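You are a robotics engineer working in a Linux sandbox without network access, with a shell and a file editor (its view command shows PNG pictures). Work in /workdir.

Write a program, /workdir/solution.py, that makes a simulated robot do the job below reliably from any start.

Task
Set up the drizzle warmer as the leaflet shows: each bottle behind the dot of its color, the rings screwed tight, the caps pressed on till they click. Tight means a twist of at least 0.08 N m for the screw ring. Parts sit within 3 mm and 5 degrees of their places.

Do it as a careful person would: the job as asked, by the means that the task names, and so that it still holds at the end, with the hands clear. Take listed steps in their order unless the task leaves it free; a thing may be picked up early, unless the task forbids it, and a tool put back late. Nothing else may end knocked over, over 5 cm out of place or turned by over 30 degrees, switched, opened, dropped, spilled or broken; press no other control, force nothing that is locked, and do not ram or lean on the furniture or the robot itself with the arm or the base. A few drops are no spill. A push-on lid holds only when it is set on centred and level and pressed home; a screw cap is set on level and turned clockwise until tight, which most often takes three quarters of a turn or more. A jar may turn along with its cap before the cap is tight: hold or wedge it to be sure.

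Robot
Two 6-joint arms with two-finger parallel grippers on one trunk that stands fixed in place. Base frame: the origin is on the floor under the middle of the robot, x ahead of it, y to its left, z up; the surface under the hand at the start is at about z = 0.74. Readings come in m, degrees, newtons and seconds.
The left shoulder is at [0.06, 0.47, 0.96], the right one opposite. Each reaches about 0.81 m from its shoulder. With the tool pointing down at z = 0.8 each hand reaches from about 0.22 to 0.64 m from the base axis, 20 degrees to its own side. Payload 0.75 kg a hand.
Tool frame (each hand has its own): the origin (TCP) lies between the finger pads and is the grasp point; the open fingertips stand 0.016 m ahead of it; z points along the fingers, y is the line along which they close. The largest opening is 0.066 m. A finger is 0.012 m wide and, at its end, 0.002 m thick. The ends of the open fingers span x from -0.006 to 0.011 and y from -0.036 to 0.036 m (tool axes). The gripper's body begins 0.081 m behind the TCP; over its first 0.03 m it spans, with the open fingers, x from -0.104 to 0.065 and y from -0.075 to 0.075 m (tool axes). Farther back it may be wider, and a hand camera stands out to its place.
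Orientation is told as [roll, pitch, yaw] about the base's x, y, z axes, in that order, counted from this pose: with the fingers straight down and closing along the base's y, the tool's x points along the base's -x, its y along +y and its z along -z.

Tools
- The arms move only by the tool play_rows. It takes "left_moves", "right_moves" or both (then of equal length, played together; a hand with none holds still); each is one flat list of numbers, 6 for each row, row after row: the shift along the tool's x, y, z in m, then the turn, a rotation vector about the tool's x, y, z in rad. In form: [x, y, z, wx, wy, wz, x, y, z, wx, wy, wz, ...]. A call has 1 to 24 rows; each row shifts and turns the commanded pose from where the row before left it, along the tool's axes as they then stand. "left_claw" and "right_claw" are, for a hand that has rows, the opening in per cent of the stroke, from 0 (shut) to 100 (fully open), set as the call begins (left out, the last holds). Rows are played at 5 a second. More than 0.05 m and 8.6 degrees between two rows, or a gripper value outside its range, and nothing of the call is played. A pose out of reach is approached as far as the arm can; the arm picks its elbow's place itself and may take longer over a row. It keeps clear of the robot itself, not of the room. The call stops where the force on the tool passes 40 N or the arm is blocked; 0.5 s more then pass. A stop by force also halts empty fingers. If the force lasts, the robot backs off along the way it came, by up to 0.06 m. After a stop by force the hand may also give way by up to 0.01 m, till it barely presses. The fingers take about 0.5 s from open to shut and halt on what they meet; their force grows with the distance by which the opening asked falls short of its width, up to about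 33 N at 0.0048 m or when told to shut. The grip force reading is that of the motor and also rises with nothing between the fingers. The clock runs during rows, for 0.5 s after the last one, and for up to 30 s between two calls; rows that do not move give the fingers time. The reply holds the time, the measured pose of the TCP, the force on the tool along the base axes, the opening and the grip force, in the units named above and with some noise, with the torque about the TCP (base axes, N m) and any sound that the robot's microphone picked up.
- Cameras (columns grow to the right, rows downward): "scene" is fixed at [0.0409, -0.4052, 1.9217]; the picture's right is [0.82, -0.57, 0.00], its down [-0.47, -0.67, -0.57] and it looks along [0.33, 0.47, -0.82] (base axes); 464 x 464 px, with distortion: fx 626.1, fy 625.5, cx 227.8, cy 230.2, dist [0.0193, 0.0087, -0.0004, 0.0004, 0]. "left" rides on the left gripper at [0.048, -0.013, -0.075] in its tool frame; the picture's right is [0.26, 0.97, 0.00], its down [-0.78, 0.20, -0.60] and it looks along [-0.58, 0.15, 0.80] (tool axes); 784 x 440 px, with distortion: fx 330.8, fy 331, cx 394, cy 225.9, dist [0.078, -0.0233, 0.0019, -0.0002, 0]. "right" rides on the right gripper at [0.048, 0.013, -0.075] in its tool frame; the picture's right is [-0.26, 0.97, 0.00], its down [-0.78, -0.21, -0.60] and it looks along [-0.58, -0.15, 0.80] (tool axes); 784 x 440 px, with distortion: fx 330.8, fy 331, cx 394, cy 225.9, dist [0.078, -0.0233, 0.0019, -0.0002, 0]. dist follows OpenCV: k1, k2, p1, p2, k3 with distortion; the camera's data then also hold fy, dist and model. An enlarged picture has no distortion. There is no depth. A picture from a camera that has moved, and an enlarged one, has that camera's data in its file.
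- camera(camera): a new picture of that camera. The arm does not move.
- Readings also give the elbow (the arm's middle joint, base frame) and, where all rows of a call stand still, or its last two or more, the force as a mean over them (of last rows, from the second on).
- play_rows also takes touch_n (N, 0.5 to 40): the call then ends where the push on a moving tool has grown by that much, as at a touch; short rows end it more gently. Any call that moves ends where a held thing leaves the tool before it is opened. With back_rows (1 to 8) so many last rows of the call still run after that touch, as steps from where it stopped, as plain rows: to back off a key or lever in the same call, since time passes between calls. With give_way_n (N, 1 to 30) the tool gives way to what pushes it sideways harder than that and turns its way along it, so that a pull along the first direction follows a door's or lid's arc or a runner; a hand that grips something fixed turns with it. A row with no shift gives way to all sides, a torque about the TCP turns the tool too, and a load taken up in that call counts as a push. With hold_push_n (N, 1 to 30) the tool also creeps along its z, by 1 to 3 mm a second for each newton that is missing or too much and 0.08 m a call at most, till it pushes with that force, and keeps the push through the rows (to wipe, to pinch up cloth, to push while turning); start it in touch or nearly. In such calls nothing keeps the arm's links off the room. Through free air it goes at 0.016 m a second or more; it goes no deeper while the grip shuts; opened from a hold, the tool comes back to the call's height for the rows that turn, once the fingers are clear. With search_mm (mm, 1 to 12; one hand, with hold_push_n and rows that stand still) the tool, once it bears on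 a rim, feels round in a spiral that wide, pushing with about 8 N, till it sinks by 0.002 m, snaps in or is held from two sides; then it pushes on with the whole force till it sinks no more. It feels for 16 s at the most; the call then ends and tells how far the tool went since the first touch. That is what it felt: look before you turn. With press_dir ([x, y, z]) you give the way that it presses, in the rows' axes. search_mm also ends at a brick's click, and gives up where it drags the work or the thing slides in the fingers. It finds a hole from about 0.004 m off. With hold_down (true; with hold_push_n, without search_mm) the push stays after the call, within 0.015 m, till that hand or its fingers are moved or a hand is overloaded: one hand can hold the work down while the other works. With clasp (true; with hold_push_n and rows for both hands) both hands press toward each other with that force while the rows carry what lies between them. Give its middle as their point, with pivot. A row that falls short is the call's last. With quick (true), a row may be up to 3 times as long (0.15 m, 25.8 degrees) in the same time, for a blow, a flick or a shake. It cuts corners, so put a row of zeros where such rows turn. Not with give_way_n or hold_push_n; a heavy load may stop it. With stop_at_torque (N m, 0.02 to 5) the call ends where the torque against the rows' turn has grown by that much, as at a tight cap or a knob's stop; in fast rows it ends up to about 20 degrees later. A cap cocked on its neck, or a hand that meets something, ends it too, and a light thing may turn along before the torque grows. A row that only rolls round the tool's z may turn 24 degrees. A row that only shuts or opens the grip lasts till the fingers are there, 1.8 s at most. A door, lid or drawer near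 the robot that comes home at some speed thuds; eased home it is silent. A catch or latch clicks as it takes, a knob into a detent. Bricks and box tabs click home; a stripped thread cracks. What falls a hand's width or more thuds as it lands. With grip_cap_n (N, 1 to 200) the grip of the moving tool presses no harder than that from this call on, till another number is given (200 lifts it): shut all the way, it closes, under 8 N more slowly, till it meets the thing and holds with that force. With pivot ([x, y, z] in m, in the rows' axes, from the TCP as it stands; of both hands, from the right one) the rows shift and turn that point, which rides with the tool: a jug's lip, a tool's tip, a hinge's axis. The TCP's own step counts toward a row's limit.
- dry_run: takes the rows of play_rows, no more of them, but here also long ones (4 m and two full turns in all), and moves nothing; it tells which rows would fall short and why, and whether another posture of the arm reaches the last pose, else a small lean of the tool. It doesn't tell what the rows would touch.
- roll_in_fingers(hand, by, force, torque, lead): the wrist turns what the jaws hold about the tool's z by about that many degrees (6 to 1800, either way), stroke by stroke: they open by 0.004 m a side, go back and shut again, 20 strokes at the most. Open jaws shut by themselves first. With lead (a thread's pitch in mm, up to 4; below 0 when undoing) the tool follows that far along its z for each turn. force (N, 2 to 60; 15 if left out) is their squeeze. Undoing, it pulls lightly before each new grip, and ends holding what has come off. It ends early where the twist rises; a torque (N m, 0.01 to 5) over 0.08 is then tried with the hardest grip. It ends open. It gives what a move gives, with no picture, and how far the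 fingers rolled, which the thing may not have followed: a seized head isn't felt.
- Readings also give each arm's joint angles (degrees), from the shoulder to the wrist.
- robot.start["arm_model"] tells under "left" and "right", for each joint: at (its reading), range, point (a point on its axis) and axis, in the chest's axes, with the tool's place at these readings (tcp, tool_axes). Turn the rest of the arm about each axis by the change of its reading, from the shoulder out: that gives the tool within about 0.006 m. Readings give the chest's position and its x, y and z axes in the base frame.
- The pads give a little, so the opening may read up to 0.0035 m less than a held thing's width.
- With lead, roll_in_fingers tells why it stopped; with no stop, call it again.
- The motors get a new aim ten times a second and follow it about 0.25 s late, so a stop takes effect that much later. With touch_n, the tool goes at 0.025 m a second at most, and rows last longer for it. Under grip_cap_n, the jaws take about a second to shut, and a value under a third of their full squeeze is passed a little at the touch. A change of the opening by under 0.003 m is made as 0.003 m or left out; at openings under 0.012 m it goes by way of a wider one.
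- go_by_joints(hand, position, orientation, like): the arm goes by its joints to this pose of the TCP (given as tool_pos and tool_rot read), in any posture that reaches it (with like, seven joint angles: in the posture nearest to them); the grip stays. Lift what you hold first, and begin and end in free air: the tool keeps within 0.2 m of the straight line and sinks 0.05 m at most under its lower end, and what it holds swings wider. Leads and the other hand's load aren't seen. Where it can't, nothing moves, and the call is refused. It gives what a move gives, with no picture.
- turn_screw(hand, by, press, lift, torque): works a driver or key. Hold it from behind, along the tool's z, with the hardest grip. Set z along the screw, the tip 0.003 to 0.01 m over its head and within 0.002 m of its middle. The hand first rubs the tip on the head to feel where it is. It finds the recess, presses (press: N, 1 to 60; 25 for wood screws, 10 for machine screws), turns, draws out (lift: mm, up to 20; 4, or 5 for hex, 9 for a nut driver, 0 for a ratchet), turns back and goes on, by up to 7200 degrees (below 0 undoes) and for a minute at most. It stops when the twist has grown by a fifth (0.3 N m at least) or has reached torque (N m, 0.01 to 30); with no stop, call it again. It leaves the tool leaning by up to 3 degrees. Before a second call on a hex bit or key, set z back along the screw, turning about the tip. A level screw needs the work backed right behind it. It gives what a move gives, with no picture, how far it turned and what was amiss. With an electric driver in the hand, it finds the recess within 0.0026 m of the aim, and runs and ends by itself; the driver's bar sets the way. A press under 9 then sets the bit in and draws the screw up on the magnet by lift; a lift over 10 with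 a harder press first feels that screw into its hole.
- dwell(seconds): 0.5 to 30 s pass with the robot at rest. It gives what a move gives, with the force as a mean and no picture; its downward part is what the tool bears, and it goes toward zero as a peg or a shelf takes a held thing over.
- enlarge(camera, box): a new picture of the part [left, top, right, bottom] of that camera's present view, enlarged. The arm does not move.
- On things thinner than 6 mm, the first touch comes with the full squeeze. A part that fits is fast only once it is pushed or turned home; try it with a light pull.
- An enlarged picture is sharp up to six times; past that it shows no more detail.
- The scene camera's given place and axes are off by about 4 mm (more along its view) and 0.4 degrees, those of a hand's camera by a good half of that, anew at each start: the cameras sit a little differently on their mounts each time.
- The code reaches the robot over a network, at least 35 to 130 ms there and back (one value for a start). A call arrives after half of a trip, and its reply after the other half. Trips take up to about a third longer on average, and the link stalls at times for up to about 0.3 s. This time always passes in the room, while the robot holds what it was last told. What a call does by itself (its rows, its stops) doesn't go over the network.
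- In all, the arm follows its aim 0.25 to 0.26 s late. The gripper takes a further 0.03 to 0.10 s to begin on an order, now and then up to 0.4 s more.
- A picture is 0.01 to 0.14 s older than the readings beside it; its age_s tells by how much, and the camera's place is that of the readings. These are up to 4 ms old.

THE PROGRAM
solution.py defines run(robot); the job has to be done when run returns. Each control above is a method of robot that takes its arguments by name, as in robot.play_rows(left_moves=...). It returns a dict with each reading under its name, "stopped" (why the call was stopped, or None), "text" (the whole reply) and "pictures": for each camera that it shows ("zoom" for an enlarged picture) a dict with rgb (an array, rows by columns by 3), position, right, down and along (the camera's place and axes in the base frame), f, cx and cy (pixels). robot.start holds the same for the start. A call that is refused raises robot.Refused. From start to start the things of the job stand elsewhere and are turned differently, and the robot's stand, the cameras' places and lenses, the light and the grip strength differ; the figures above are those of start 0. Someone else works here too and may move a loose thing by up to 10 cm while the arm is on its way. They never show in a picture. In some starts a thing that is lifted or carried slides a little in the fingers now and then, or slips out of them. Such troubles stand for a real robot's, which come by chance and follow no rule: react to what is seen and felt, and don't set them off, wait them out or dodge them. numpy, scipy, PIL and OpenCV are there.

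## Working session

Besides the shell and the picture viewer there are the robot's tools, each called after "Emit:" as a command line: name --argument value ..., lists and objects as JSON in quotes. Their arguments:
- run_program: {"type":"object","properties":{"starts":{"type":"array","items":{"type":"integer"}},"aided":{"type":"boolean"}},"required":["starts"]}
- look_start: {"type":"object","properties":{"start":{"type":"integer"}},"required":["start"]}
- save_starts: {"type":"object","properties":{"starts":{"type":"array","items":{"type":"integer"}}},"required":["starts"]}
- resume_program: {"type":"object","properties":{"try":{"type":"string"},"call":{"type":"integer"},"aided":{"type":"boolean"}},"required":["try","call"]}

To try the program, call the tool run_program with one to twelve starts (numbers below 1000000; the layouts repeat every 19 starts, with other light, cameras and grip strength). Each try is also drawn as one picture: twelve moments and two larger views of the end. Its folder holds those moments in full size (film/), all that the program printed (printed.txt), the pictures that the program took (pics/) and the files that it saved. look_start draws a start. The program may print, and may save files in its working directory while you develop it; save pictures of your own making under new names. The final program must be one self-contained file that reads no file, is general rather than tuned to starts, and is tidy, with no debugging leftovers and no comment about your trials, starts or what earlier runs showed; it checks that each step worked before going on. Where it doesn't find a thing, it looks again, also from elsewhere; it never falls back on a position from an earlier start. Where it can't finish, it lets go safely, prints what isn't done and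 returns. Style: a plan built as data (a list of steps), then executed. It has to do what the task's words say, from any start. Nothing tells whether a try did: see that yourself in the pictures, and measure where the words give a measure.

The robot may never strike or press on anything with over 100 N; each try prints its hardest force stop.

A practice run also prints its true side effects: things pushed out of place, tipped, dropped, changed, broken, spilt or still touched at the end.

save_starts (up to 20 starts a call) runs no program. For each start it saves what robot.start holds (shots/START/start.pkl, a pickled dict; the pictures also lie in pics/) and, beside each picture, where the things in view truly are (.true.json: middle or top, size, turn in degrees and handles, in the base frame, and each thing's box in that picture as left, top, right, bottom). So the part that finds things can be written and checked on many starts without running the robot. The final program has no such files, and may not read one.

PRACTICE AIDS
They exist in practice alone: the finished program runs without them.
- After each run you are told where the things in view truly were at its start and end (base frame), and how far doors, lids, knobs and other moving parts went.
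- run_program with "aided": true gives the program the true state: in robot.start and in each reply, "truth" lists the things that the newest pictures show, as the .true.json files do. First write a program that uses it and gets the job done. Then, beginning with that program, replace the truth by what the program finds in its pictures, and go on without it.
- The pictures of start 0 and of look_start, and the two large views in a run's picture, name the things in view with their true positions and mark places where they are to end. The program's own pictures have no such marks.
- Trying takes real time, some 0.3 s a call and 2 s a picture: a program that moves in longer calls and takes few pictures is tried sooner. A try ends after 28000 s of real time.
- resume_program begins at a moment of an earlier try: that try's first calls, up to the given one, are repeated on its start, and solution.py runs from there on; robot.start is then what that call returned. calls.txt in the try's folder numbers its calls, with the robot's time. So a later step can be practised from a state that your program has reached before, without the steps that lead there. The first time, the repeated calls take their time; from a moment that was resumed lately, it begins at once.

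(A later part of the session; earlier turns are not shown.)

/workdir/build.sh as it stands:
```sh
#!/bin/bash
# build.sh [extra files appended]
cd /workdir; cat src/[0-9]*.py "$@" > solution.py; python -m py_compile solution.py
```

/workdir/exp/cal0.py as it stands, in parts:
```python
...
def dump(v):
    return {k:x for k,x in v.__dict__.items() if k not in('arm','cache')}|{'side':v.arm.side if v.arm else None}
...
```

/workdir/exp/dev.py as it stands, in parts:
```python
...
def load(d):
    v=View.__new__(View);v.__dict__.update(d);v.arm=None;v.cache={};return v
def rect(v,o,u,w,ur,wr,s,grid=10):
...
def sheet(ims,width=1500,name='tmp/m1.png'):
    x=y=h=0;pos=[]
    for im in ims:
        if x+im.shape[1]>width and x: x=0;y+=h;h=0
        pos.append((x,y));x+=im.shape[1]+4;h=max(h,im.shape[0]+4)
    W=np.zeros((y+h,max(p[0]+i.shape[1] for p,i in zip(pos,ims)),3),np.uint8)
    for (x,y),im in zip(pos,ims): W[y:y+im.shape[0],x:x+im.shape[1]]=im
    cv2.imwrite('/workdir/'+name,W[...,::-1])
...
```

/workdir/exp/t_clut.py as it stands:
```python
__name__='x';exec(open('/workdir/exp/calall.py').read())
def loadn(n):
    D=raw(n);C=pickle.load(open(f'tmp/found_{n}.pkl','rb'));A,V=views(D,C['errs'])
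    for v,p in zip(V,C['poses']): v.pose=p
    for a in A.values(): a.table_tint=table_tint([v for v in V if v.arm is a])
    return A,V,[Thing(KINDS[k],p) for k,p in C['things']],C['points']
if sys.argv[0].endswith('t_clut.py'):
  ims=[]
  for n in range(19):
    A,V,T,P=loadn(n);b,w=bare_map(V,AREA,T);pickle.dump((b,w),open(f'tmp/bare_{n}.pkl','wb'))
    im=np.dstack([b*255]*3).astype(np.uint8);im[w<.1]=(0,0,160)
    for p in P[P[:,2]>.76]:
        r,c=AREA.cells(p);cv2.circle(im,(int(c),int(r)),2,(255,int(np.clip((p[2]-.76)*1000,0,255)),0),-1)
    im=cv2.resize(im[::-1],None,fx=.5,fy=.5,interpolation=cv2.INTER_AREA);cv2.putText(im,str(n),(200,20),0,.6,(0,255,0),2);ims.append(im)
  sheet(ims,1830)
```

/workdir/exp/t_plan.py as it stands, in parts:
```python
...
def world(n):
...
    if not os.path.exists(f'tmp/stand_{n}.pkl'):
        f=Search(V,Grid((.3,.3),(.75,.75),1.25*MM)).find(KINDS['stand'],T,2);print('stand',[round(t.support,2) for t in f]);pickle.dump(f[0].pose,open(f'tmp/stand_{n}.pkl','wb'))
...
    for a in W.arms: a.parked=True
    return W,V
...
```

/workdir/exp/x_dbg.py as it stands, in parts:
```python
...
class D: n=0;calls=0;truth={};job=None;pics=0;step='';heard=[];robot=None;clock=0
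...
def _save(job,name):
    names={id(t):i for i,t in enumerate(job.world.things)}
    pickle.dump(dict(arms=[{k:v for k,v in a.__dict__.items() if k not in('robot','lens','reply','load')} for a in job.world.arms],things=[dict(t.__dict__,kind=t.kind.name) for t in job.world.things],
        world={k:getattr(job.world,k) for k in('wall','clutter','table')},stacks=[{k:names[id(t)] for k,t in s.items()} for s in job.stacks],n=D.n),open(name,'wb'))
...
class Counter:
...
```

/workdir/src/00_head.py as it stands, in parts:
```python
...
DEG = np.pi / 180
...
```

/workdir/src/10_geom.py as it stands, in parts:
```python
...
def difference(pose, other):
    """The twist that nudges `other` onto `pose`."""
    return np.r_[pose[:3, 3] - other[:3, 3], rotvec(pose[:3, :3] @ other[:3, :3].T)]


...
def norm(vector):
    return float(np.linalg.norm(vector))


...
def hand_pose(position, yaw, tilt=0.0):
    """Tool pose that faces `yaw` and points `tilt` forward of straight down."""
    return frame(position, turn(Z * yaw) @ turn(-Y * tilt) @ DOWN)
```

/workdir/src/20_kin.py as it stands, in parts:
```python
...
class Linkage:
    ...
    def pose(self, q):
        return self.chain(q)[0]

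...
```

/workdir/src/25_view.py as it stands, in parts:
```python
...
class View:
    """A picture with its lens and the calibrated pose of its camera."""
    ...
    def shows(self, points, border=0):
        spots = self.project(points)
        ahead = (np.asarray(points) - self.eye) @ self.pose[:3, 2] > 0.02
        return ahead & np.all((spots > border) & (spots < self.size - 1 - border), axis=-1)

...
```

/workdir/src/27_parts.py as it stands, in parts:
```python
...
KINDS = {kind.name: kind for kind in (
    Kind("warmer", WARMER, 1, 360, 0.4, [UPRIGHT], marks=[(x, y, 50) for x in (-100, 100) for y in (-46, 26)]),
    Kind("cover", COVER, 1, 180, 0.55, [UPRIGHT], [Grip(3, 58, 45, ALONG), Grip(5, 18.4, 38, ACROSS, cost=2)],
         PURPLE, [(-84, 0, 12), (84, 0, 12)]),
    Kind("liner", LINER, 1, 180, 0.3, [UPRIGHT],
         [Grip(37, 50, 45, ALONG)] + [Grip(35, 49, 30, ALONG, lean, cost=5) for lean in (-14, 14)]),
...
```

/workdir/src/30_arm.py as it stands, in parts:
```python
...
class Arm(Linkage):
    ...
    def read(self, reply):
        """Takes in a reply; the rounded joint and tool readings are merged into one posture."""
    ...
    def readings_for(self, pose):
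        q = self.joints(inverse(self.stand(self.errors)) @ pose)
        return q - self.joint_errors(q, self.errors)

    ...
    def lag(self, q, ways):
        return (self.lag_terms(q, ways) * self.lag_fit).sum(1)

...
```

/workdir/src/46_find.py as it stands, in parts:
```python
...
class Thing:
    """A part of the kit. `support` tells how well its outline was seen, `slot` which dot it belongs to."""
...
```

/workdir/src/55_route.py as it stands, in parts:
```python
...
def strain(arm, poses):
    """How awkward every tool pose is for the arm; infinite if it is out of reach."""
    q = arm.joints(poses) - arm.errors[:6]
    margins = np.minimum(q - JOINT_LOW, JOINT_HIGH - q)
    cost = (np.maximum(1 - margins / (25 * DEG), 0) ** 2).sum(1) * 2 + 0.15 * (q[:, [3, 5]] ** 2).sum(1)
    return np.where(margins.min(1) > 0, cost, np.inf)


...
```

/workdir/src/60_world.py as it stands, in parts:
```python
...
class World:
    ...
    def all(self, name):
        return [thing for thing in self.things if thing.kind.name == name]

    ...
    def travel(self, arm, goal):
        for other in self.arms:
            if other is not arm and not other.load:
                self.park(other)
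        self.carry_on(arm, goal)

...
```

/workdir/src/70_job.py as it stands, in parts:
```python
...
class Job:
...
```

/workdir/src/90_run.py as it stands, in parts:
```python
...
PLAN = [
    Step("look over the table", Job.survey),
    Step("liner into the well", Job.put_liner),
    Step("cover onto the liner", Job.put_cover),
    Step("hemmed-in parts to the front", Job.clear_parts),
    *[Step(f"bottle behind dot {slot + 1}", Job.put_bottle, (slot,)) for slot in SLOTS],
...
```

```bash
cd /workdir && cat src/46_find.py && sed -n 505,545p runs/031_start10/calls.txt | cut -c1-330 && grep -n "== 12" -A 14 runs/031_start10/printed.txt | head -40; ls runs/031_start10 | grep -v "^f" | head -30
```

```text
# ---------------------------------------------------------------------------------------------
# Finding things
# ---------------------------------------------------------------------------------------------

class Thing:
    """A part of the kit. `support` tells how well its outline was seen, `slot` which dot it belongs to."""

    def __init__(self, kind, pose, support=1.0):
        self.kind, self.pose, self.support = kind, pose, support
        self.slot, self.placed, self.lost = None, False, False

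    @property
    def points(self):
        return apply(self.pose, self.kind.shape.surface)

    @property
    def middle(self):
        return apply(self.pose, Z * self.kind.shape.height / 2)

    @property
    def solid(self):
        return self.kind.shape, self.pose

    def covers(self, points, margin=0.0):
        """Whether points lie over the thing's bounding box, grown by a margin."""
        shape, offset = self.kind.shape, (np.asarray(points) - self.middle) * [1, 1, 0]
        if lean_of(self.pose) % np.pi < 20 * DEG and not self.kind.period:
            return np.linalg.norm(offset, axis=-1) < shape.radius + margin
        return np.all(abs(offset @ self.pose[:3, :3]) < np.r_[shape.half, shape.height / 2] + margin, axis=-1)


def best_views(views, point, count, steep=0.0):
    """The views that show a point largest and most steeply."""
    def worth(view):
        shown = view.shows(point, 10) and not view.behind_fingers(point[None])[0]
        rise = unit(view.eye - point)[2]
        return shown * (rise > steep) * min(view.scale(point), 3000) * rise ** 2
    return [view for view in sorted(views, key=worth, reverse=True)[:count] if worth(view) > 0]


def on_table(thing, shift):
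    """Freedoms of a thing that rests on the table, `shift` mm from where it is thought to be."""
    shape, standing = thing.kind.shape, abs(thing.pose[2, 2]) > 0.9
    spin = 0 if standing and not thing.kind.period else 0.08 * shift / max(shape.radius, shape.height / 2)
    return freedoms((shift, shift, 0.3), (0, 0, spin), lever=-thing.pose[:3, 2] * shape.height / 2)


def solids_round(thing, things):
    """The other things that may hide some of this one."""
    return [other.solid for other in things
            if other is not thing and other.covers(thing.middle, thing.kind.shape.radius + 0.04)]


class Search:
    """Looks for things on a patch of the table by matching their outlines as seen from above."""

    def __init__(self, views, grid):
        self.views, self.grid, self.fields = views, grid, {}
        self.close = grid.cell < MM
        self.bare, self.seen = bare_map(views, grid)
        self.open = grid.grown((self.bare < 0.9) & (self.seen > 0.2), 8 * MM)
        self.ruled_out = np.zeros(grid.shape, bool)

    def rule_out(self, cells):
        self.ruled_out |= cells
        self.open &= ~cells

    def field(self, level, blur):
        if level not in self.fields:
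            self.fields[level] = edge_field(self.views, self.grid, TABLE + level * 3 * MM)
        field = self.fields[level] * ~self.ruled_out
        return blur * (cv2.GaussianBlur(field.real, (0, 0), 0.7 * blur) + 1j * cv2.GaussianBlur(field.imag, (0, 0), 0.7 * blur))

    def guesses(self, kind, rest, count):
        """The poses at which the outline of a kind, resting this way, matches best."""
        shape, grid = kind.shape, self.grid
        eye = apply(inverse(rest), [1e-4, 1e-4, 5])
        edges = shape.edges(eye, 1.5 * MM)
        points, tangents = (np.vstack([edge[k] for edge in edges]) for k in (0, 1))
        shown = np.nonzero(~shape.hides(points, eye) & (abs(tangents @ rest[2, :3]) < 0.8))[0]
        shown = shown[np.linspace(0, len(shown) - 1, min(len(shown), 70)).astype(int)]
        points, angles = apply(rest, points[shown]), heading((tangents[shown] @ rest[:3, :3].T).T)
        levels, level = np.unique(np.rint(points[:, 2] / (3 * MM)).astype(int), return_inverse=True)
        stride = 3 if shape.radius > 0.1 else 2 if shape.height > 0.05 else 1
        period = kind.period if abs(rest[2, 2]) > 0.9 else 2 * np.pi
        reach = np.linalg.norm(points[:, :2], axis=1).max()
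        pad = int(reach / grid.cell) + 2
        fields = np.array([np.pad(self.field(k, stride), pad) for k in levels], np.complex64)
        rows, columns = np.nonzero(self.open[::stride, ::stride])
        centres = (rows * stride + pad) * fields.shape[2] + columns * stride + pad
        yaws = np.linspace(0, period, int(period * reach / (1.5 * (stride + 0.5) * grid.cell)) + 1, endpoint=False)
        scores = np.zeros((len(yaws), len(centres)), np.float32)
        for score, yaw in zip(scores, yaws):
            steps = np.rint(points @ turn(Z * yaw).T / grid.cell).astype(int)
            for k, (dx, dy, _), angle in zip(level, steps, angles + yaw):
                score -= (fields[k].take(centres + dy * fields.shape[2] + dx) * np.complex64(np.exp(-2j * angle))).real
        best, found = scores.max(0, initial=0) / len(points), []
        while len(found) < count and best.max(initial=0) > 0.02:
            k = best.argmax()
            place = grid.floor[rows[k] * stride, columns[k] * stride]
            found.append(flat(*place, yaws[scores[:, k].argmax()]) @ rest)
            best[np.hypot(rows - rows[k], columns - columns[k]) * stride * grid.cell < 0.7 * shape.half.min()] = 0
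        return found

    def tint_share(self, kind, pose):
        """How much of a thing's surface has the colour of its kind."""
        if kind.tint is None:
            return 1.0
        points = apply(pose, kind.shape.surface)
        points = points[points[:, 2] > points[:, 2].max() - 3 * MM]
        shares = []
        for view in best_views(self.views, points.mean(0), 4):
            u, v = np.clip(view.project(points), 0, view.size - 1).astype(int).T
            tint = log_colours(view)[v, u] - view.arm.table_tint
            tint -= tint.mean(1, keepdims=True)
            shares.append(np.mean((unit(tint) @ kind.tint > 0.93) & (np.linalg.norm(tint, axis=1) > 0.18)))
        return np.median(shares) if shares else 0.0

    def find(self, kind, known, count, rests=None):
        """Up to `count` things of a kind that are not among the known ones, the likeliest first."""
        for thing in known:
            self.rule_out(self.grid.under(thing, 4 * MM))
        fits, large = [], kind.shape.radius > 0.1
        for rest in rests or kind.rests:
            for pose in self.guesses(kind, rest, count + (3 if kind.tint is not None or large else 8)):
                thing = Thing(kind, pose)
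                if self.tint_share(kind, pose) > 0.25:
                    fit = Fit(kind.shape, pose, best_views(self.views, thing.middle, 5), on_table(thing, 1.5),
                              solids_round(thing, known), coarse=large or self.close)
                    fits.append(Thing(kind, fit.pose, fit.support))
        found = []
        for thing in sorted(fits, key=lambda thing: -thing.support):
            if not any(other.covers(thing.middle, 3 * MM) for other in found):
                found.append(thing)
        return found[:count]


505 532.8 s go_by_joints
506 534.0 s play_rows
507 535.6 s play_rows
508 535.6 s enlarge
509 537.0 s play_rows
510 538.5 s go_by_joints
511 538.5 s enlarge
512 539.4 s go_by_joints
513 540.2 s go_by_joints
514 541.0 s go_by_joints
515 541.8 s go_by_joints
516 542.6 s go_by_joints
517 543.5 s play_rows
518 544.5 s play_rows
519 545.4 s play_rows
520 546.2 s go_by_joints
521 547.2 s play_rows
522 548.6 s play_rows
523 551.5 s play_rows
524 554.0 s go_by_joints
525 556.4 s go_by_joints
526 558.2 s play_rows
527 558.3 s enlarge
528 559.8 s go_by_joints
529 559.9 s enlarge
530 561.6 s go_by_joints
531 561.7 s enlarge
532 564.2 s go_by_joints
533 564.2 s enlarge
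534 567.1 s play_rows
535 569.9 s play_rows
536 572.4 s go_by_joints
537 574.7 s go_by_joints
538 574.8 s enlarge
539 575.7 s go_by_joints
540 576.5 s go_by_joints
541 577.3 s go_by_joints
542 578.1 s go_by_joints
543 578.9 s go_by_joints
544 579.7 s go_by_joints
545 580.5 s go_by_joints
101:== 12 ring screwed tight on bottle 1 call 508 t 536
102-  take ring left [ 260.9 -107.3  746.9] lean 0 pitch 15  cost 1.4 -> seat call 448
103-    f42 take ring sup 0.57 sh 1.00 d [ 0.1  1.1  0.2] [ 0.0  0.0  0.0]
104-    REFUSED go_by_joints it found no way there; nothing moved
105-    lower miss [-0.3 -1.1 -8.3] F [ 0.7 -1.5  3.4]
106-ring screwed tight on bottle 1: the fingers did not get down beside the ring
107-== 13 ring screwed tight on bottle 2 call 523 t 549
108-    find ring [(0.58, 0)]
109-  inspect ring [ 261.0 -106.3  747.2] True [ 260.9 -106.9  747.0] lean 0
110-  take ring left [ 260.9 -106.9  747.0] lean 0 pitch 15  cost 1.4 -> seat call 468
111-    f43 take ring sup 0.58 sh 1.00 d [-0.4  0.3  0.3] [ 0.0  0.0  0.0]
112-    REFUSED go_by_joints it found no way there; nothing moved
113-    lower miss [ 0.5 -0.8 -7.3] F [-1.7  1.8  3.0]
114-ring screwed tight on bottle 2: the fingers did not get down beside the ring
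115-== 14 ring screwed tight on bottle 3 call 554 t 588
--
131:== 12 ring screwed tight on bottle 1 call 620 t 666
132-    find ring [(0.6, 0)]
133-  inspect ring [ 260.6 -106.7  747.3] True [ 260.9 -106.9  747.0] lean 0
134-  take ring left [ 260.9 -106.9  747.0] lean 0 pitch 15  cost 1.4 -> seat call 546
135-    f46 take ring sup 0.61 sh 1.00 d [-0.4  0.4  0.3] [ 0.0  0.0  0.0]
136-    settle left [-0.9  1.6 -1.6]
137-    REFUSED go_by_joints it found no way there; nothing moved
138-    lower miss [-0.3  0.1 -4.1] F [-0.8  4.1  3.1]
139-ring screwed tight on bottle 1: the fingers did not get down beside the ring
140-== 13 ring screwed tight on bottle 2 call 656 t 708
141-    find ring [(0.6, 0)]
142-  inspect ring [ 260.5 -106.5  747.3] True [ 260.8 -106.8  747.1] lean 0
143-  take ring left [ 260.8 -106.8  747.1] lean 0 pitch 15  cost 1.4 -> seat call 576
144-    f47 take ring sup 0.64 sh 1.00 d [-0.5  0.4  0.2] [ 0.0  0.0  0.0]
145-    REFUSED go_by_joints it found no way there; nothing moved
--
164:== 12 ring screwed tight on bottle 1 call 752 t 823
165-    find ring [(0.59, 0)]
166-  inspect ring [ 260.5 -106.3  747.3] True [ 260.7 -106.8  747.1] lean 0
167-  take ring left [ 260.7 -106.8  747.1] lean 0 pitch 15  cost 1.4 -> seat call 654
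168-    f50 take ring sup 0.59 sh 1.00 d [-0.3  0.3  0.2] [ 0.0  0.0  0.0]
169-    REFUSED go_by_joints it found no way there; nothing moved
170-    lower miss [ 0.1 -1.5 -5.3] F [-2.9  8.4  3.3]
171-ring screwed tight on bottle 1: the fingers did not get down beside the ring
calls.txt
pics
printed.txt
solution.py
state_0.pkl
state_1001.pkl
state_1031.pkl
state_1064.pkl
state_1097.pkl
state_1127.pkl
state_1163.pkl
state_1196.pkl
state_1226.pkl
state_132.pkl
state_169.pkl
state_206.pkl
state_251.pkl
state_290.pkl
state_321.pkl
state_353.pkl
state_418.pkl
state_508.pkl
state_523.pkl
state_554.pkl
state_59.pkl
state_590.pkl
state_620.pkl
state_656.pkl
state_689.pkl
state_722.pkl
```

```bash
cd /workdir && cat exp/t_plan.py && cat exp/plan_all.sh && cat exp/dev.py && ls runs/031_start10/pics | head; ls runs/031_start10/pics | wc -l; du -sh runs tmp; df -h . | tail -1
```

```text
exec(open('/workdir/exp/t_clut.py').read())
def world(n):
    A,V,T,P=loadn(n);W=World.__new__(World);W.arms=list(A.values());W.things=T;import os
    if not os.path.exists(f'tmp/stand_{n}.pkl'):
        f=Search(V,Grid((.3,.3),(.75,.75),1.25*MM)).find(KINDS['stand'],T,2);print('stand',[round(t.support,2) for t in f]);pickle.dump(f[0].pose,open(f'tmp/stand_{n}.pkl','wb'))
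    T.append(Thing(KINDS['stand'],pickle.load(open(f'tmp/stand_{n}.pkl','rb'))));W.map_clutter(V,P)
    for a in W.arms: a.parked=True
    return W,V
LEVEL=dict(nozzle=.102,ring=.0988,cap=.1267)
def show(m,t0):
    tl=lambda T:np.arccos(-T[2,2])/DEG
    return '%s%+.0f%s%s=%.1f'%(m.arm.side[0].upper(),m.hold.pitch/DEG,'/%+.0f'%(m.hold.grip.lean/DEG) if m.hold.grip.lean else '' ,'*' if m.hold.grip.cost else '',m.cost)
if sys.argv[0].endswith('t_plan.py'):
  for n in map(int,sys.argv[1:]):
    W,V=world(n);W.match_colours(V);Wp=W.all('warmer')[0].pose;t0=time.time()
    print(n,'wall %.3f'%W.wall,end=' ')
    def do(name,things,seat,rise,bear=()):
        out=[]
        for hop in range(5):
            m=W.best_move(things,seat,rise,bear);out.append(show(m,t0))
            if not np.isfinite(m.cost): m.thing.pose=seat;break
            m.thing.pose=m.target
            if m.station is None: break
            if m.target[2,2]>.9: m.thing.pose=flat(*m.target[:2,3],TABLE,yaw_of(m.target))
            things=[m.thing]
        m.thing.placed=True;print(name+':'+'>'.join(out),end=' ');return m.thing
    do('lin',W.all('liner'),Wp@flat(0,0,.028),.04);do('cov',W.all('cover'),Wp@flat(0,0,.0535),.03,W.all('liner'))
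    B=[Wp@flat(x*MM,0,.02) for x in SLOT_X]
    later=[Thing(KINDS[k],b@flat(0,0,z)) for b in B for k,z in(('bottle',0),('ring',.093),('cap',.1267))]
    for t in W.things:
        if t.kind.name in('nozzle','ring','cap','thermometer'):
            m=W.clearing_move(t,later)
            if m: print('CLEAR',t.kind.name[:3],show(m,0),end=' ');t.pose=m.target
    st=[[do('b',[b for b in W.all('bottle') if b.slot==k],B[k],.06)] for k in range(4)]
    for name,z in LEVEL.items():
        pass
        for k in range(4): st[k].append(do(name[0],[t for t in W.all(name) if not t.placed],B[k]@flat(0,0,z),.045,st[k]))
    do('th',W.all('thermometer'),Wp@flat(.135,0,.02),.045);print('t%.0f'%(time.time()-t0),flush=True)
export OMP_NUM_THREADS=1 OPENBLAS_NUM_THREADS=1; (python exp/t_plan.py 0 1 2 3 4 5 6 7 8 9 > tmp/c0.txt 2>&1 &  python exp/t_plan.py 10 11 12 13 14 15 16 17 18 > tmp/c1.txt 2>&1; wait); cat tmp/c0.txt tmp/c1.txt | sed -E 's/ [bnrc]:L\+[0-9]+=[0-3]\.[0-9]//g; s/ [nrc]:R\+[0-9]+=[4-8]\.[0-9]>L\+[0-9]+=[0-3]\.[0-9]//g; s/ wall.*lin:/ lin:/'
import sys,pickle,glob
exec(''.join(open(f).read() for f in sorted(glob.glob('/workdir/src/[0-9]*.py'))))
np.set_printoptions(precision=2,suppress=True,linewidth=200,floatmode='fixed',sign=' ')
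def load(d):
    v=View.__new__(View);v.__dict__.update(d);v.arm=None;v.cache={};return v
def rect(v,o,u,w,ur,wr,s,grid=10):
    a=np.arange(ur[0],ur[1],1/s);b=np.arange(wr[1],wr[0],-1/s)
    P=np.array(o)+a[None,:,None]*MM*np.array(u)+b[:,None,None]*MM*np.array(w)
    uv=v.project(P).astype(np.float32);im=cv2.remap(v.rgb,uv[...,0],uv[...,1],cv2.INTER_CUBIC)
    g=im.copy()
    for x in range(int(np.ceil(ur[0]/grid))*grid,ur[1],grid):
        i=int(round((x-ur[0])*s));g[:,i]=(0,255,255)
    for y in range(int(np.ceil(wr[0]/grid))*grid+grid,wr[1],grid):
        i=int(round((wr[1]-y)*s));g[i]=(0,255,255)
    im=cv2.addWeighted(im,.7,g,.3,0)
    for x in range(int(np.ceil(ur[0]/grid))*grid,ur[1],grid*(2 if grid*s<35 else 1)): cv2.putText(im,str(x),(int((x-ur[0])*s)+1,12),0,.36,(255,255,0),1)
    for y in range(int(np.ceil(wr[0]/grid))*grid,wr[1],grid): cv2.putText(im,str(y),(1,int((wr[1]-y)*s)-2),0,.36,(255,255,0),1)
    return im
def sheet(ims,width=1500,name='tmp/m1.png'):
    x=y=h=0;pos=[]
    for im in ims:
        if x+im.shape[1]>width and x: x=0;y+=h;h=0
        pos.append((x,y));x+=im.shape[1]+4;h=max(h,im.shape[0]+4)
    W=np.zeros((y+h,max(p[0]+i.shape[1] for p,i in zip(pos,ims)),3),np.uint8)
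    for (x,y),im in zip(pos,ims): W[y:y+im.shape[0],x:x+im.shape[1]]=im
    cv2.imwrite('/workdir/'+name,W[...,::-1])
def draw(fit,crop=True,scale=1,label=''):
    out=[]
    for o in fit.outlines:
        im=cv2.resize(o.view.rgb,None,fx=scale,fy=scale,interpolation=cv2.INTER_CUBIC) if scale!=1 else o.view.rgb.copy()
        gap,clear=o.nearest_edges(3);near=np.hypot(.7,.1*MM*o.view.scale(fit.pose[:3,3]))
        for s,g,c in zip((o.spots+.5)*scale-.5,gap,clear):
            cv2.circle(im,tuple((s*8).round().astype(int).tolist()),9,(0,255,0) if abs(g)<1.5*near and c>.4 else (255,0,0),-1,cv2.LINE_AA,3)
        if crop:
            a=np.maximum(o.spots.min(0)*scale-20,0).astype(int);b=(o.spots.max(0)*scale+20).astype(int);im=im[a[1]:b[1],a[0]:b[0]].copy()
        cv2.putText(im,'%s %.2f'%(label,fit.support),(2,12),0,.45,(255,255,0),1);out.append(im)
    return out
000_left.json
000_left.png
000_right.json
000_right.png
000_scene.json
000_scene.png
006_left.json
006_left.png
008_left.json
008_left.png
358
1.3G	runs
141M	tmp
/dev/vda        252G  2.9G   79G   4% /
```

```bash
cd /workdir && grep -n "def begin" -A 16 exp/kit.py; python - <<'E'
import pickle,sys
exec(open('exp/dev.py').read())
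S=pickle.load(open('runs/031_start10/state_508.pkl','rb'))
print(S['arms'][0].keys())
a=Arm.__new__(Arm);a.__dict__.update(S['arms'][0]);print(a.errors[:6]/DEG)
k=KINDS['ring'];T=[t for t in S['things'] if t['kind']=='ring']
for t in T: print(t['pose'][:3,3])
t=T[int(np.argmin([t['pose'][1,3] for t in T]))]
t=min(T,key=lambda t:norm(t['pose'][:2,3]-[.261,-.107]))
for h in k.holds:
    if abs(h.pitch/DEG-15)<1 and h.grip is k.holds[0].grip:
        p=t['pose']@h.tool;c=strain(a,p[None])[0]
        if c<1.6: q=a.readings_for(p);print(h.facing/DEG,c,q/DEG,(q+a.lag(q,np.array([0,1,-1,0,1,0])))/DEG)
print(pickle.load(open('shots/10/start.pkl','rb'))['arm_model']['left'])
E
```

```text
dict_keys(['shoulder', 'side', 'signs', 'errors', 'finger_sights', 'table_tint', 'parked', 'q', 'opening', 'aim', 'mount', 'picture_size', 'lag_normal', 'lag_moment', 'lag_fit', 'trim'])
[ 0.74 -0.06 -0.11 -0.87  1.36 -1.80]
[ 0.45 -0.04  0.74]
[ 0.56 -0.11  0.74]
[ 0.34 -0.09  0.74]
[ 0.26 -0.11  0.74]
239.99999999999997 1.4365405737684291 [-67.73  62.81  45.29 -12.13  62.35  59.74] [-67.73  62.36  44.56 -12.13  62.47  59.74]
247.50000000000003 1.102365498065302 [-68.17  61.26  48.43 -10.94  59.14  51.82] [-68.17  60.82  47.71 -10.94  59.25  51.82]
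255.0 0.8849593127385627 [-68.67  60.01  50.97  -9.41  56.39  43.51] [-68.67  59.57  50.24  -9.41  56.50  43.51]
262.5 0.7466229353403131 [-69.24  59.03  52.96  -7.53  54.12  34.82] [-69.24  58.60  52.23  -7.53  54.24  34.82]
270.0 0.6536223881732901 [-69.85  58.31  54.44  -5.33  52.38  25.79] [-69.85  57.87  53.72  -5.33  52.49  25.79]
277.5 0.5919978965348074 [-70.51  57.82  55.42  -2.88  51.18  16.47] [-70.51  57.39  54.70  -2.88  51.29  16.47]
285.0 0.560041562856556 [-71.19  57.58  55.93  -0.25  50.56   6.97] [-71.19  57.15  55.21  -0.25  50.67   6.97]
292.5 0.5570050884589398 [-71.87  57.57  55.95   2.44  50.53  -2.59] [-71.87  57.14  55.24   2.44  50.64  -2.59]
300.0 0.5828604972732611 [-72.55  57.79  55.50   5.08  51.09 -12.10] [-72.55  57.36  54.79   5.08  51.21 -12.10]
307.5 0.6382853606811041 [-73.21  58.26  54.57   7.55  52.24 -21.43] [-73.21  57.82  53.85   7.55  52.35 -21.43]
315.0 0.7248740566623324 [-73.83  58.96  53.15   9.77  53.93 -30.48] [-73.83  58.53  52.43   9.77  54.04 -30.48]
322.5 0.8535713219722338 [-74.40  59.92  51.22  11.67  56.15 -39.19] [-74.40  59.48  50.49  11.67  56.26 -39.19]
330.0 1.0575957714103503 [-74.92  61.14  48.75  13.22  58.84 -47.52] [-74.92  60.70  48.02  13.22  58.96 -47.52]
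337.5 1.3732420506811533 [-75.36  62.65  45.68  14.43  62.01 -55.46] [-75.36  62.21  44.95  14.43  62.12 -55.46]
{'at': [51.59, 14.49, 0.0, 75.96, -0.05, 90.49, 51.38], 'range': [[-175.0, 175.0], [-104.0, 70.0], [0.0, 0.0], [2.0, 178.0], [-175.0, 175.0], [-105.0, 126.0], [-175.0, 175.0]], 'point': [[0.06, 0.47, -0.048], [0.06, 0.47, 0.0], [0.06, 0.47, 0.0], [0.1424, 0.366, 0.2756], [0.2667, 0.2093, 0.274], [0.3288, 0.131, 0.2732], [0.3279, 0.1324, 0.1685]], 'axis': [[0.0, 0.0, -1.0], [0.7835, 0.6213, 0.0], [0.0, 0.0, 0.0], [0.7835, 0.6213, 0.0], [-0.6213, 0.7835, 0.0078], [0.7835, 0.6213, 0.0008], [0.0095, -0.0132, 0.9999]], 'slides': [False, False, False, False, False, False, False], 'tcp': [0.327, 0.1336, 0.0735], 'tool_axes': [[-1.0, 0.0028, 0.0087], [0.0029, 0.9999, 0.0132], [-0.0087, 0.0132, -0.9999]]}
```

```bash
cd /workdir && ls runs/031_start10/ | grep -v -E "^state|^f[0-9]"; ls runs/031_start10/film; python - <<'E'
import cv2,numpy as np
a=cv2.imread('runs/031_start10/f042_take_ring.jpg');b=cv2.imread('shots/10/pics/000_scene.png')
b=cv2.resize(b,None,fx=1.5,fy=1.5)
W=np.zeros((700,784+700,3),np.uint8);W[:440,:784]=a;W[:696,784:784+696]=b;cv2.imwrite('tmp/m1.png',W)
E
```

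```text
calls.txt
film
film.png
pics
printed.txt
solution.py
00_0s.png
01_36s.png
02_114s.png
03_161s.png
04_247s.png
05_341s.png
06_518s.png
07_713s.png
08_882s.png
09_1032s.png
10_1271s.png
11_1443s.pngTraceback (most recent call last):
  File "<stdin>", line 4, in <module>
ValueError: could not broadcast input array from shape (443,784,3) into shape (440,784,3)
```

View /workdir/tmp/m1.png

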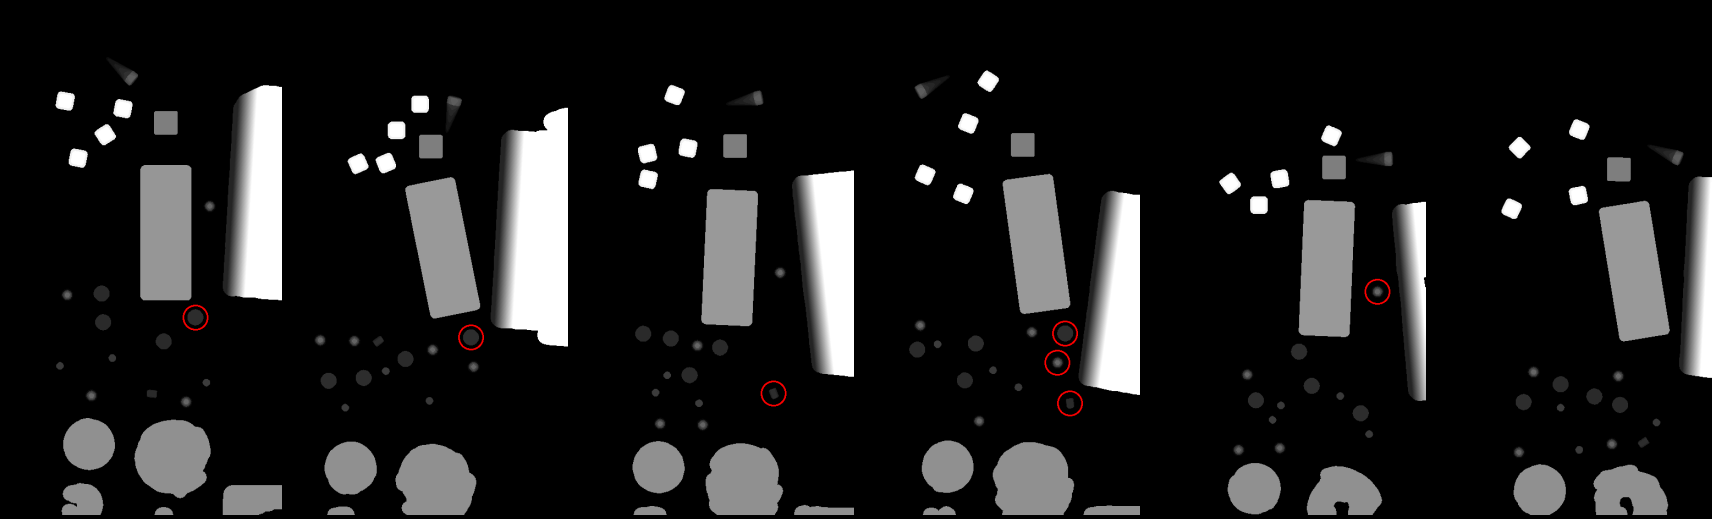

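```bash
cd /workdir && python - <<'E'
exec(open('exp/dev.py').read())
a=cv2.imread('runs/031_start10/f042_take_ring.jpg')[...,::-1];b=cv2.imread('runs/031_start10/film/07_713s.png')[...,::-1]
print(b.shape);sheet([a,b],1800)
E
```

```text
(400, 640, 3)
```

View /workdir/tmp/m1.png

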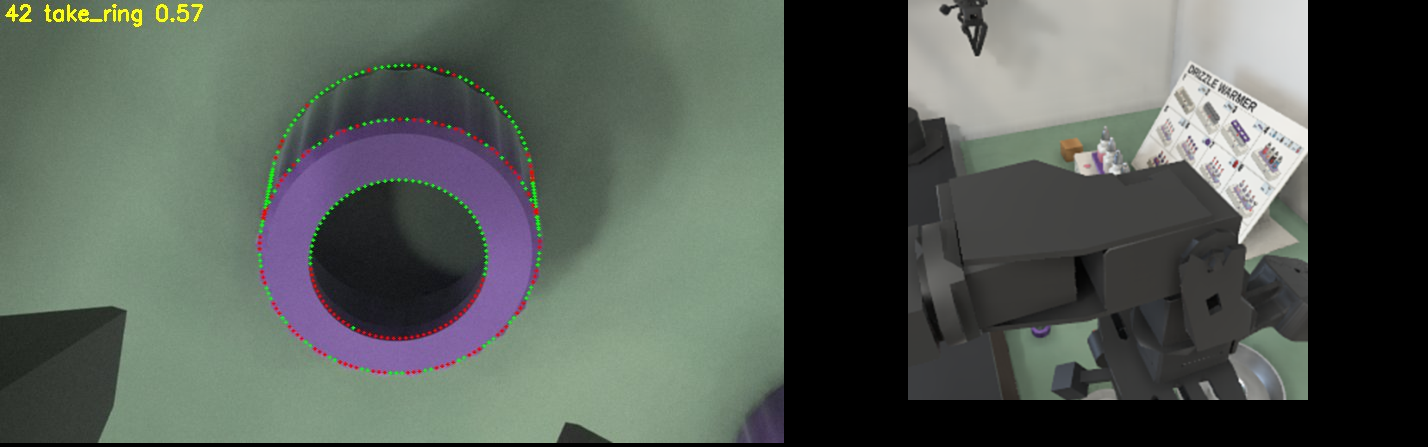

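View /workdir/runs/031_start10/film.png

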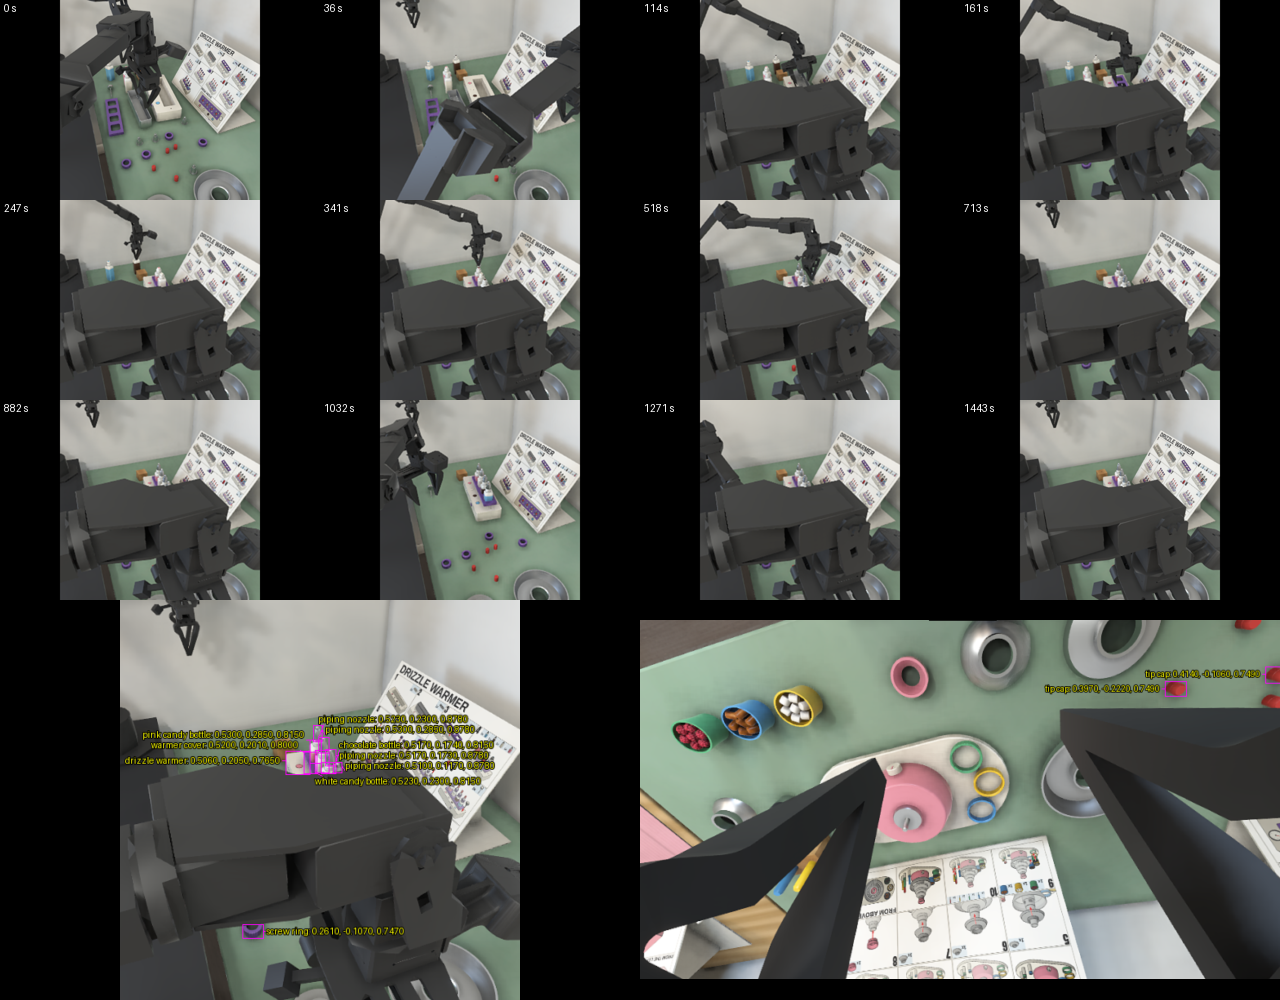

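```bash
cd /workdir && cat exp/t_clut.py; python - <<'E'
exec(open('exp/t_clut.py').read().split("if sys.argv")[0])
A,V,T,P=loadn(10)
ims=[]
for v in V:
    if v.shows(np.array([[.15,0.0,.8]]),10)[0] or v.shows(np.array([[.15,0.3,.8]]),10)[0]: ims.append(cv2.resize(v.rgb,None,fx=.55,fy=.55));cv2.putText(ims[-1],str(V.index(v)),(5,20),0,.7,(255,255,0),2)
sheet(ims,1750)
E
```

```text
__name__='x';exec(open('/workdir/exp/calall.py').read())
def loadn(n):
    D=raw(n);C=pickle.load(open(f'tmp/found_{n}.pkl','rb'));A,V=views(D,C['errs'])
    for v,p in zip(V,C['poses']): v.pose=p
    for a in A.values(): a.table_tint=table_tint([v for v in V if v.arm is a])
    return A,V,[Thing(KINDS[k],p) for k,p in C['things']],C['points']
if sys.argv[0].endswith('t_clut.py'):
  ims=[]
  for n in range(19):
    A,V,T,P=loadn(n);b,w=bare_map(V,AREA,T);pickle.dump((b,w),open(f'tmp/bare_{n}.pkl','wb'))
    im=np.dstack([b*255]*3).astype(np.uint8);im[w<.1]=(0,0,160)
    for p in P[P[:,2]>.76]:
        r,c=AREA.cells(p);cv2.circle(im,(int(c),int(r)),2,(255,int(np.clip((p[2]-.76)*1000,0,255)),0),-1)
    im=cv2.resize(im[::-1],None,fx=.5,fy=.5,interpolation=cv2.INTER_AREA);cv2.putText(im,str(n),(200,20),0,.6,(0,255,0),2);ims.append(im)
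  sheet(ims,1830)
```

View /workdir/tmp/m1.png

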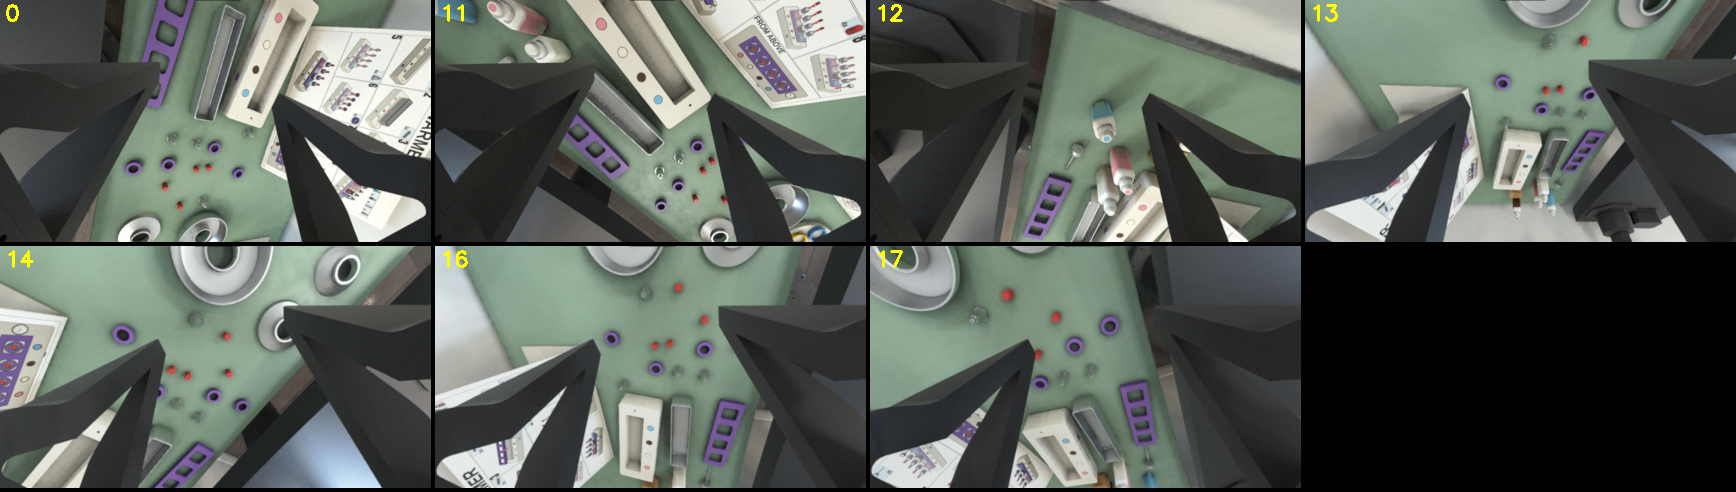

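```bash
cd /workdir && python - <<'E'
exec(open('exp/t_clut.py').read().split("if sys.argv")[0])
A,V,T,P=loadn(10)
ims=[]
for k in (0,12,13,14,16,17):
    ims.append(rect(V[k],(0,0,.833),X,Y,(0,300),(-300,600),.8,50))
sheet(ims,1750)
E
cat >> exp/x_dbg.py <<'E'
def restore(robot,name,start):
    """Job from a saved state (for resume_program)."""
    S=pickle.load(open(name,'rb'));S0=pickle.load(open('/workdir/shots/%d/start.pkl'%(start%19),'rb'))
    job=Job.__new__(Job);w=job.world=World.__new__(World);w.__dict__.update(S['world']);w.arms=[];D.n=S['n']
    for d in S['arms']:
        a=Arm.__new__(Arm);a.__dict__.update(d);a.robot=robot;a.load=None;a.reply=robot.start
        pic=dict(rgb=np.zeros((*a.picture_size[::-1],3),np.uint8),**d['lens_data']) if 'lens_data' in d else S0['pictures'][a.side]
        a.lens=View(pic,a);w.arms.append(a)
    w.things=[]
    for d in S['things']:
        t=Thing(KINDS[d['kind']],d['pose']);t.__dict__.update(dict(d,kind=KINDS[d['kind']]));w.things.append(t)
    job.stacks=[{k:w.things[i] for k,i in s.items()} for s in S['stacks']]
    for k,v in S.get('job',{}).items(): setattr(job,k,v)
    return job
def resumed(folder,call,first,last=99):
    """Makes run() carry on with PLAN[first:last] from a saved state."""
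    global run
    def run(robot):
        global Job
        D.robot=Counter(robot);D.robot.n=call;t=time.time()
        job=restore(D.robot,'/workdir/runs/%s/state_%d.pkl'%(folder,call),int(folder.split('start')[1]))
        try:
            if callable(first): first(job)
            else: work_off(job,PLAN[first:last])
        except Exception: traceback.print_exc()
        print('calls',D.robot.n,'clock',D.clock,'real %.0f'%(time.time()-t))
E
python - <<'E'
s=open('/workdir/exp/x_dbg.py').read()
s=s.replace("pickle.dump(dict(arms=[{k:v for k,v in a.__dict__.items() if k not in('robot','lens','reply','load')} for a in job.world.arms]","pickle.dump(dict(arms=[dict({k:v for k,v in a.__dict__.items() if k not in('robot','lens','reply','load')},lens_data=dict(f=a.lens.focal[0],fy=a.lens.focal[1],cx=a.lens.centre[0],cy=a.lens.centre[1],dist=a.lens.bend)) for a in job.world.arms]")
open('/workdir/exp/x_dbg.py','w').write(s)
E
cat > exp/x_r.py <<'E'
def test(job):
    w=job.world;a=w.arms[0];r=a.robot
    t=min(w.all('ring'),key=lambda t:norm(t.pose[:2,3]-[.261,-.107]))
    def ask(p):
        aim=a.pose(a.readings_for(p));tw=difference(aim,a.aim)
        return r.dry_run(left_moves=np.r_[tw[:3]@a.aim[:3,:3],tw[3:]@a.aim[:3,:3]].tolist())['text']
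    w.travel(a,hand_pose((.35,0,.95),-60*DEG))
    for yaw in(-180,-150,-120,-90,-60,0):
        for x in(.2,.22,.24,.26,.28,.30):
            print(yaw,x,ask(hand_pose((x,0,.765),yaw*DEG))[:230].replace('\n',' | '))
resumed('031_start10',508,test)
E
./build.sh exp/x_dbg.py exp/x_r.py
```

```text
(no output)
```

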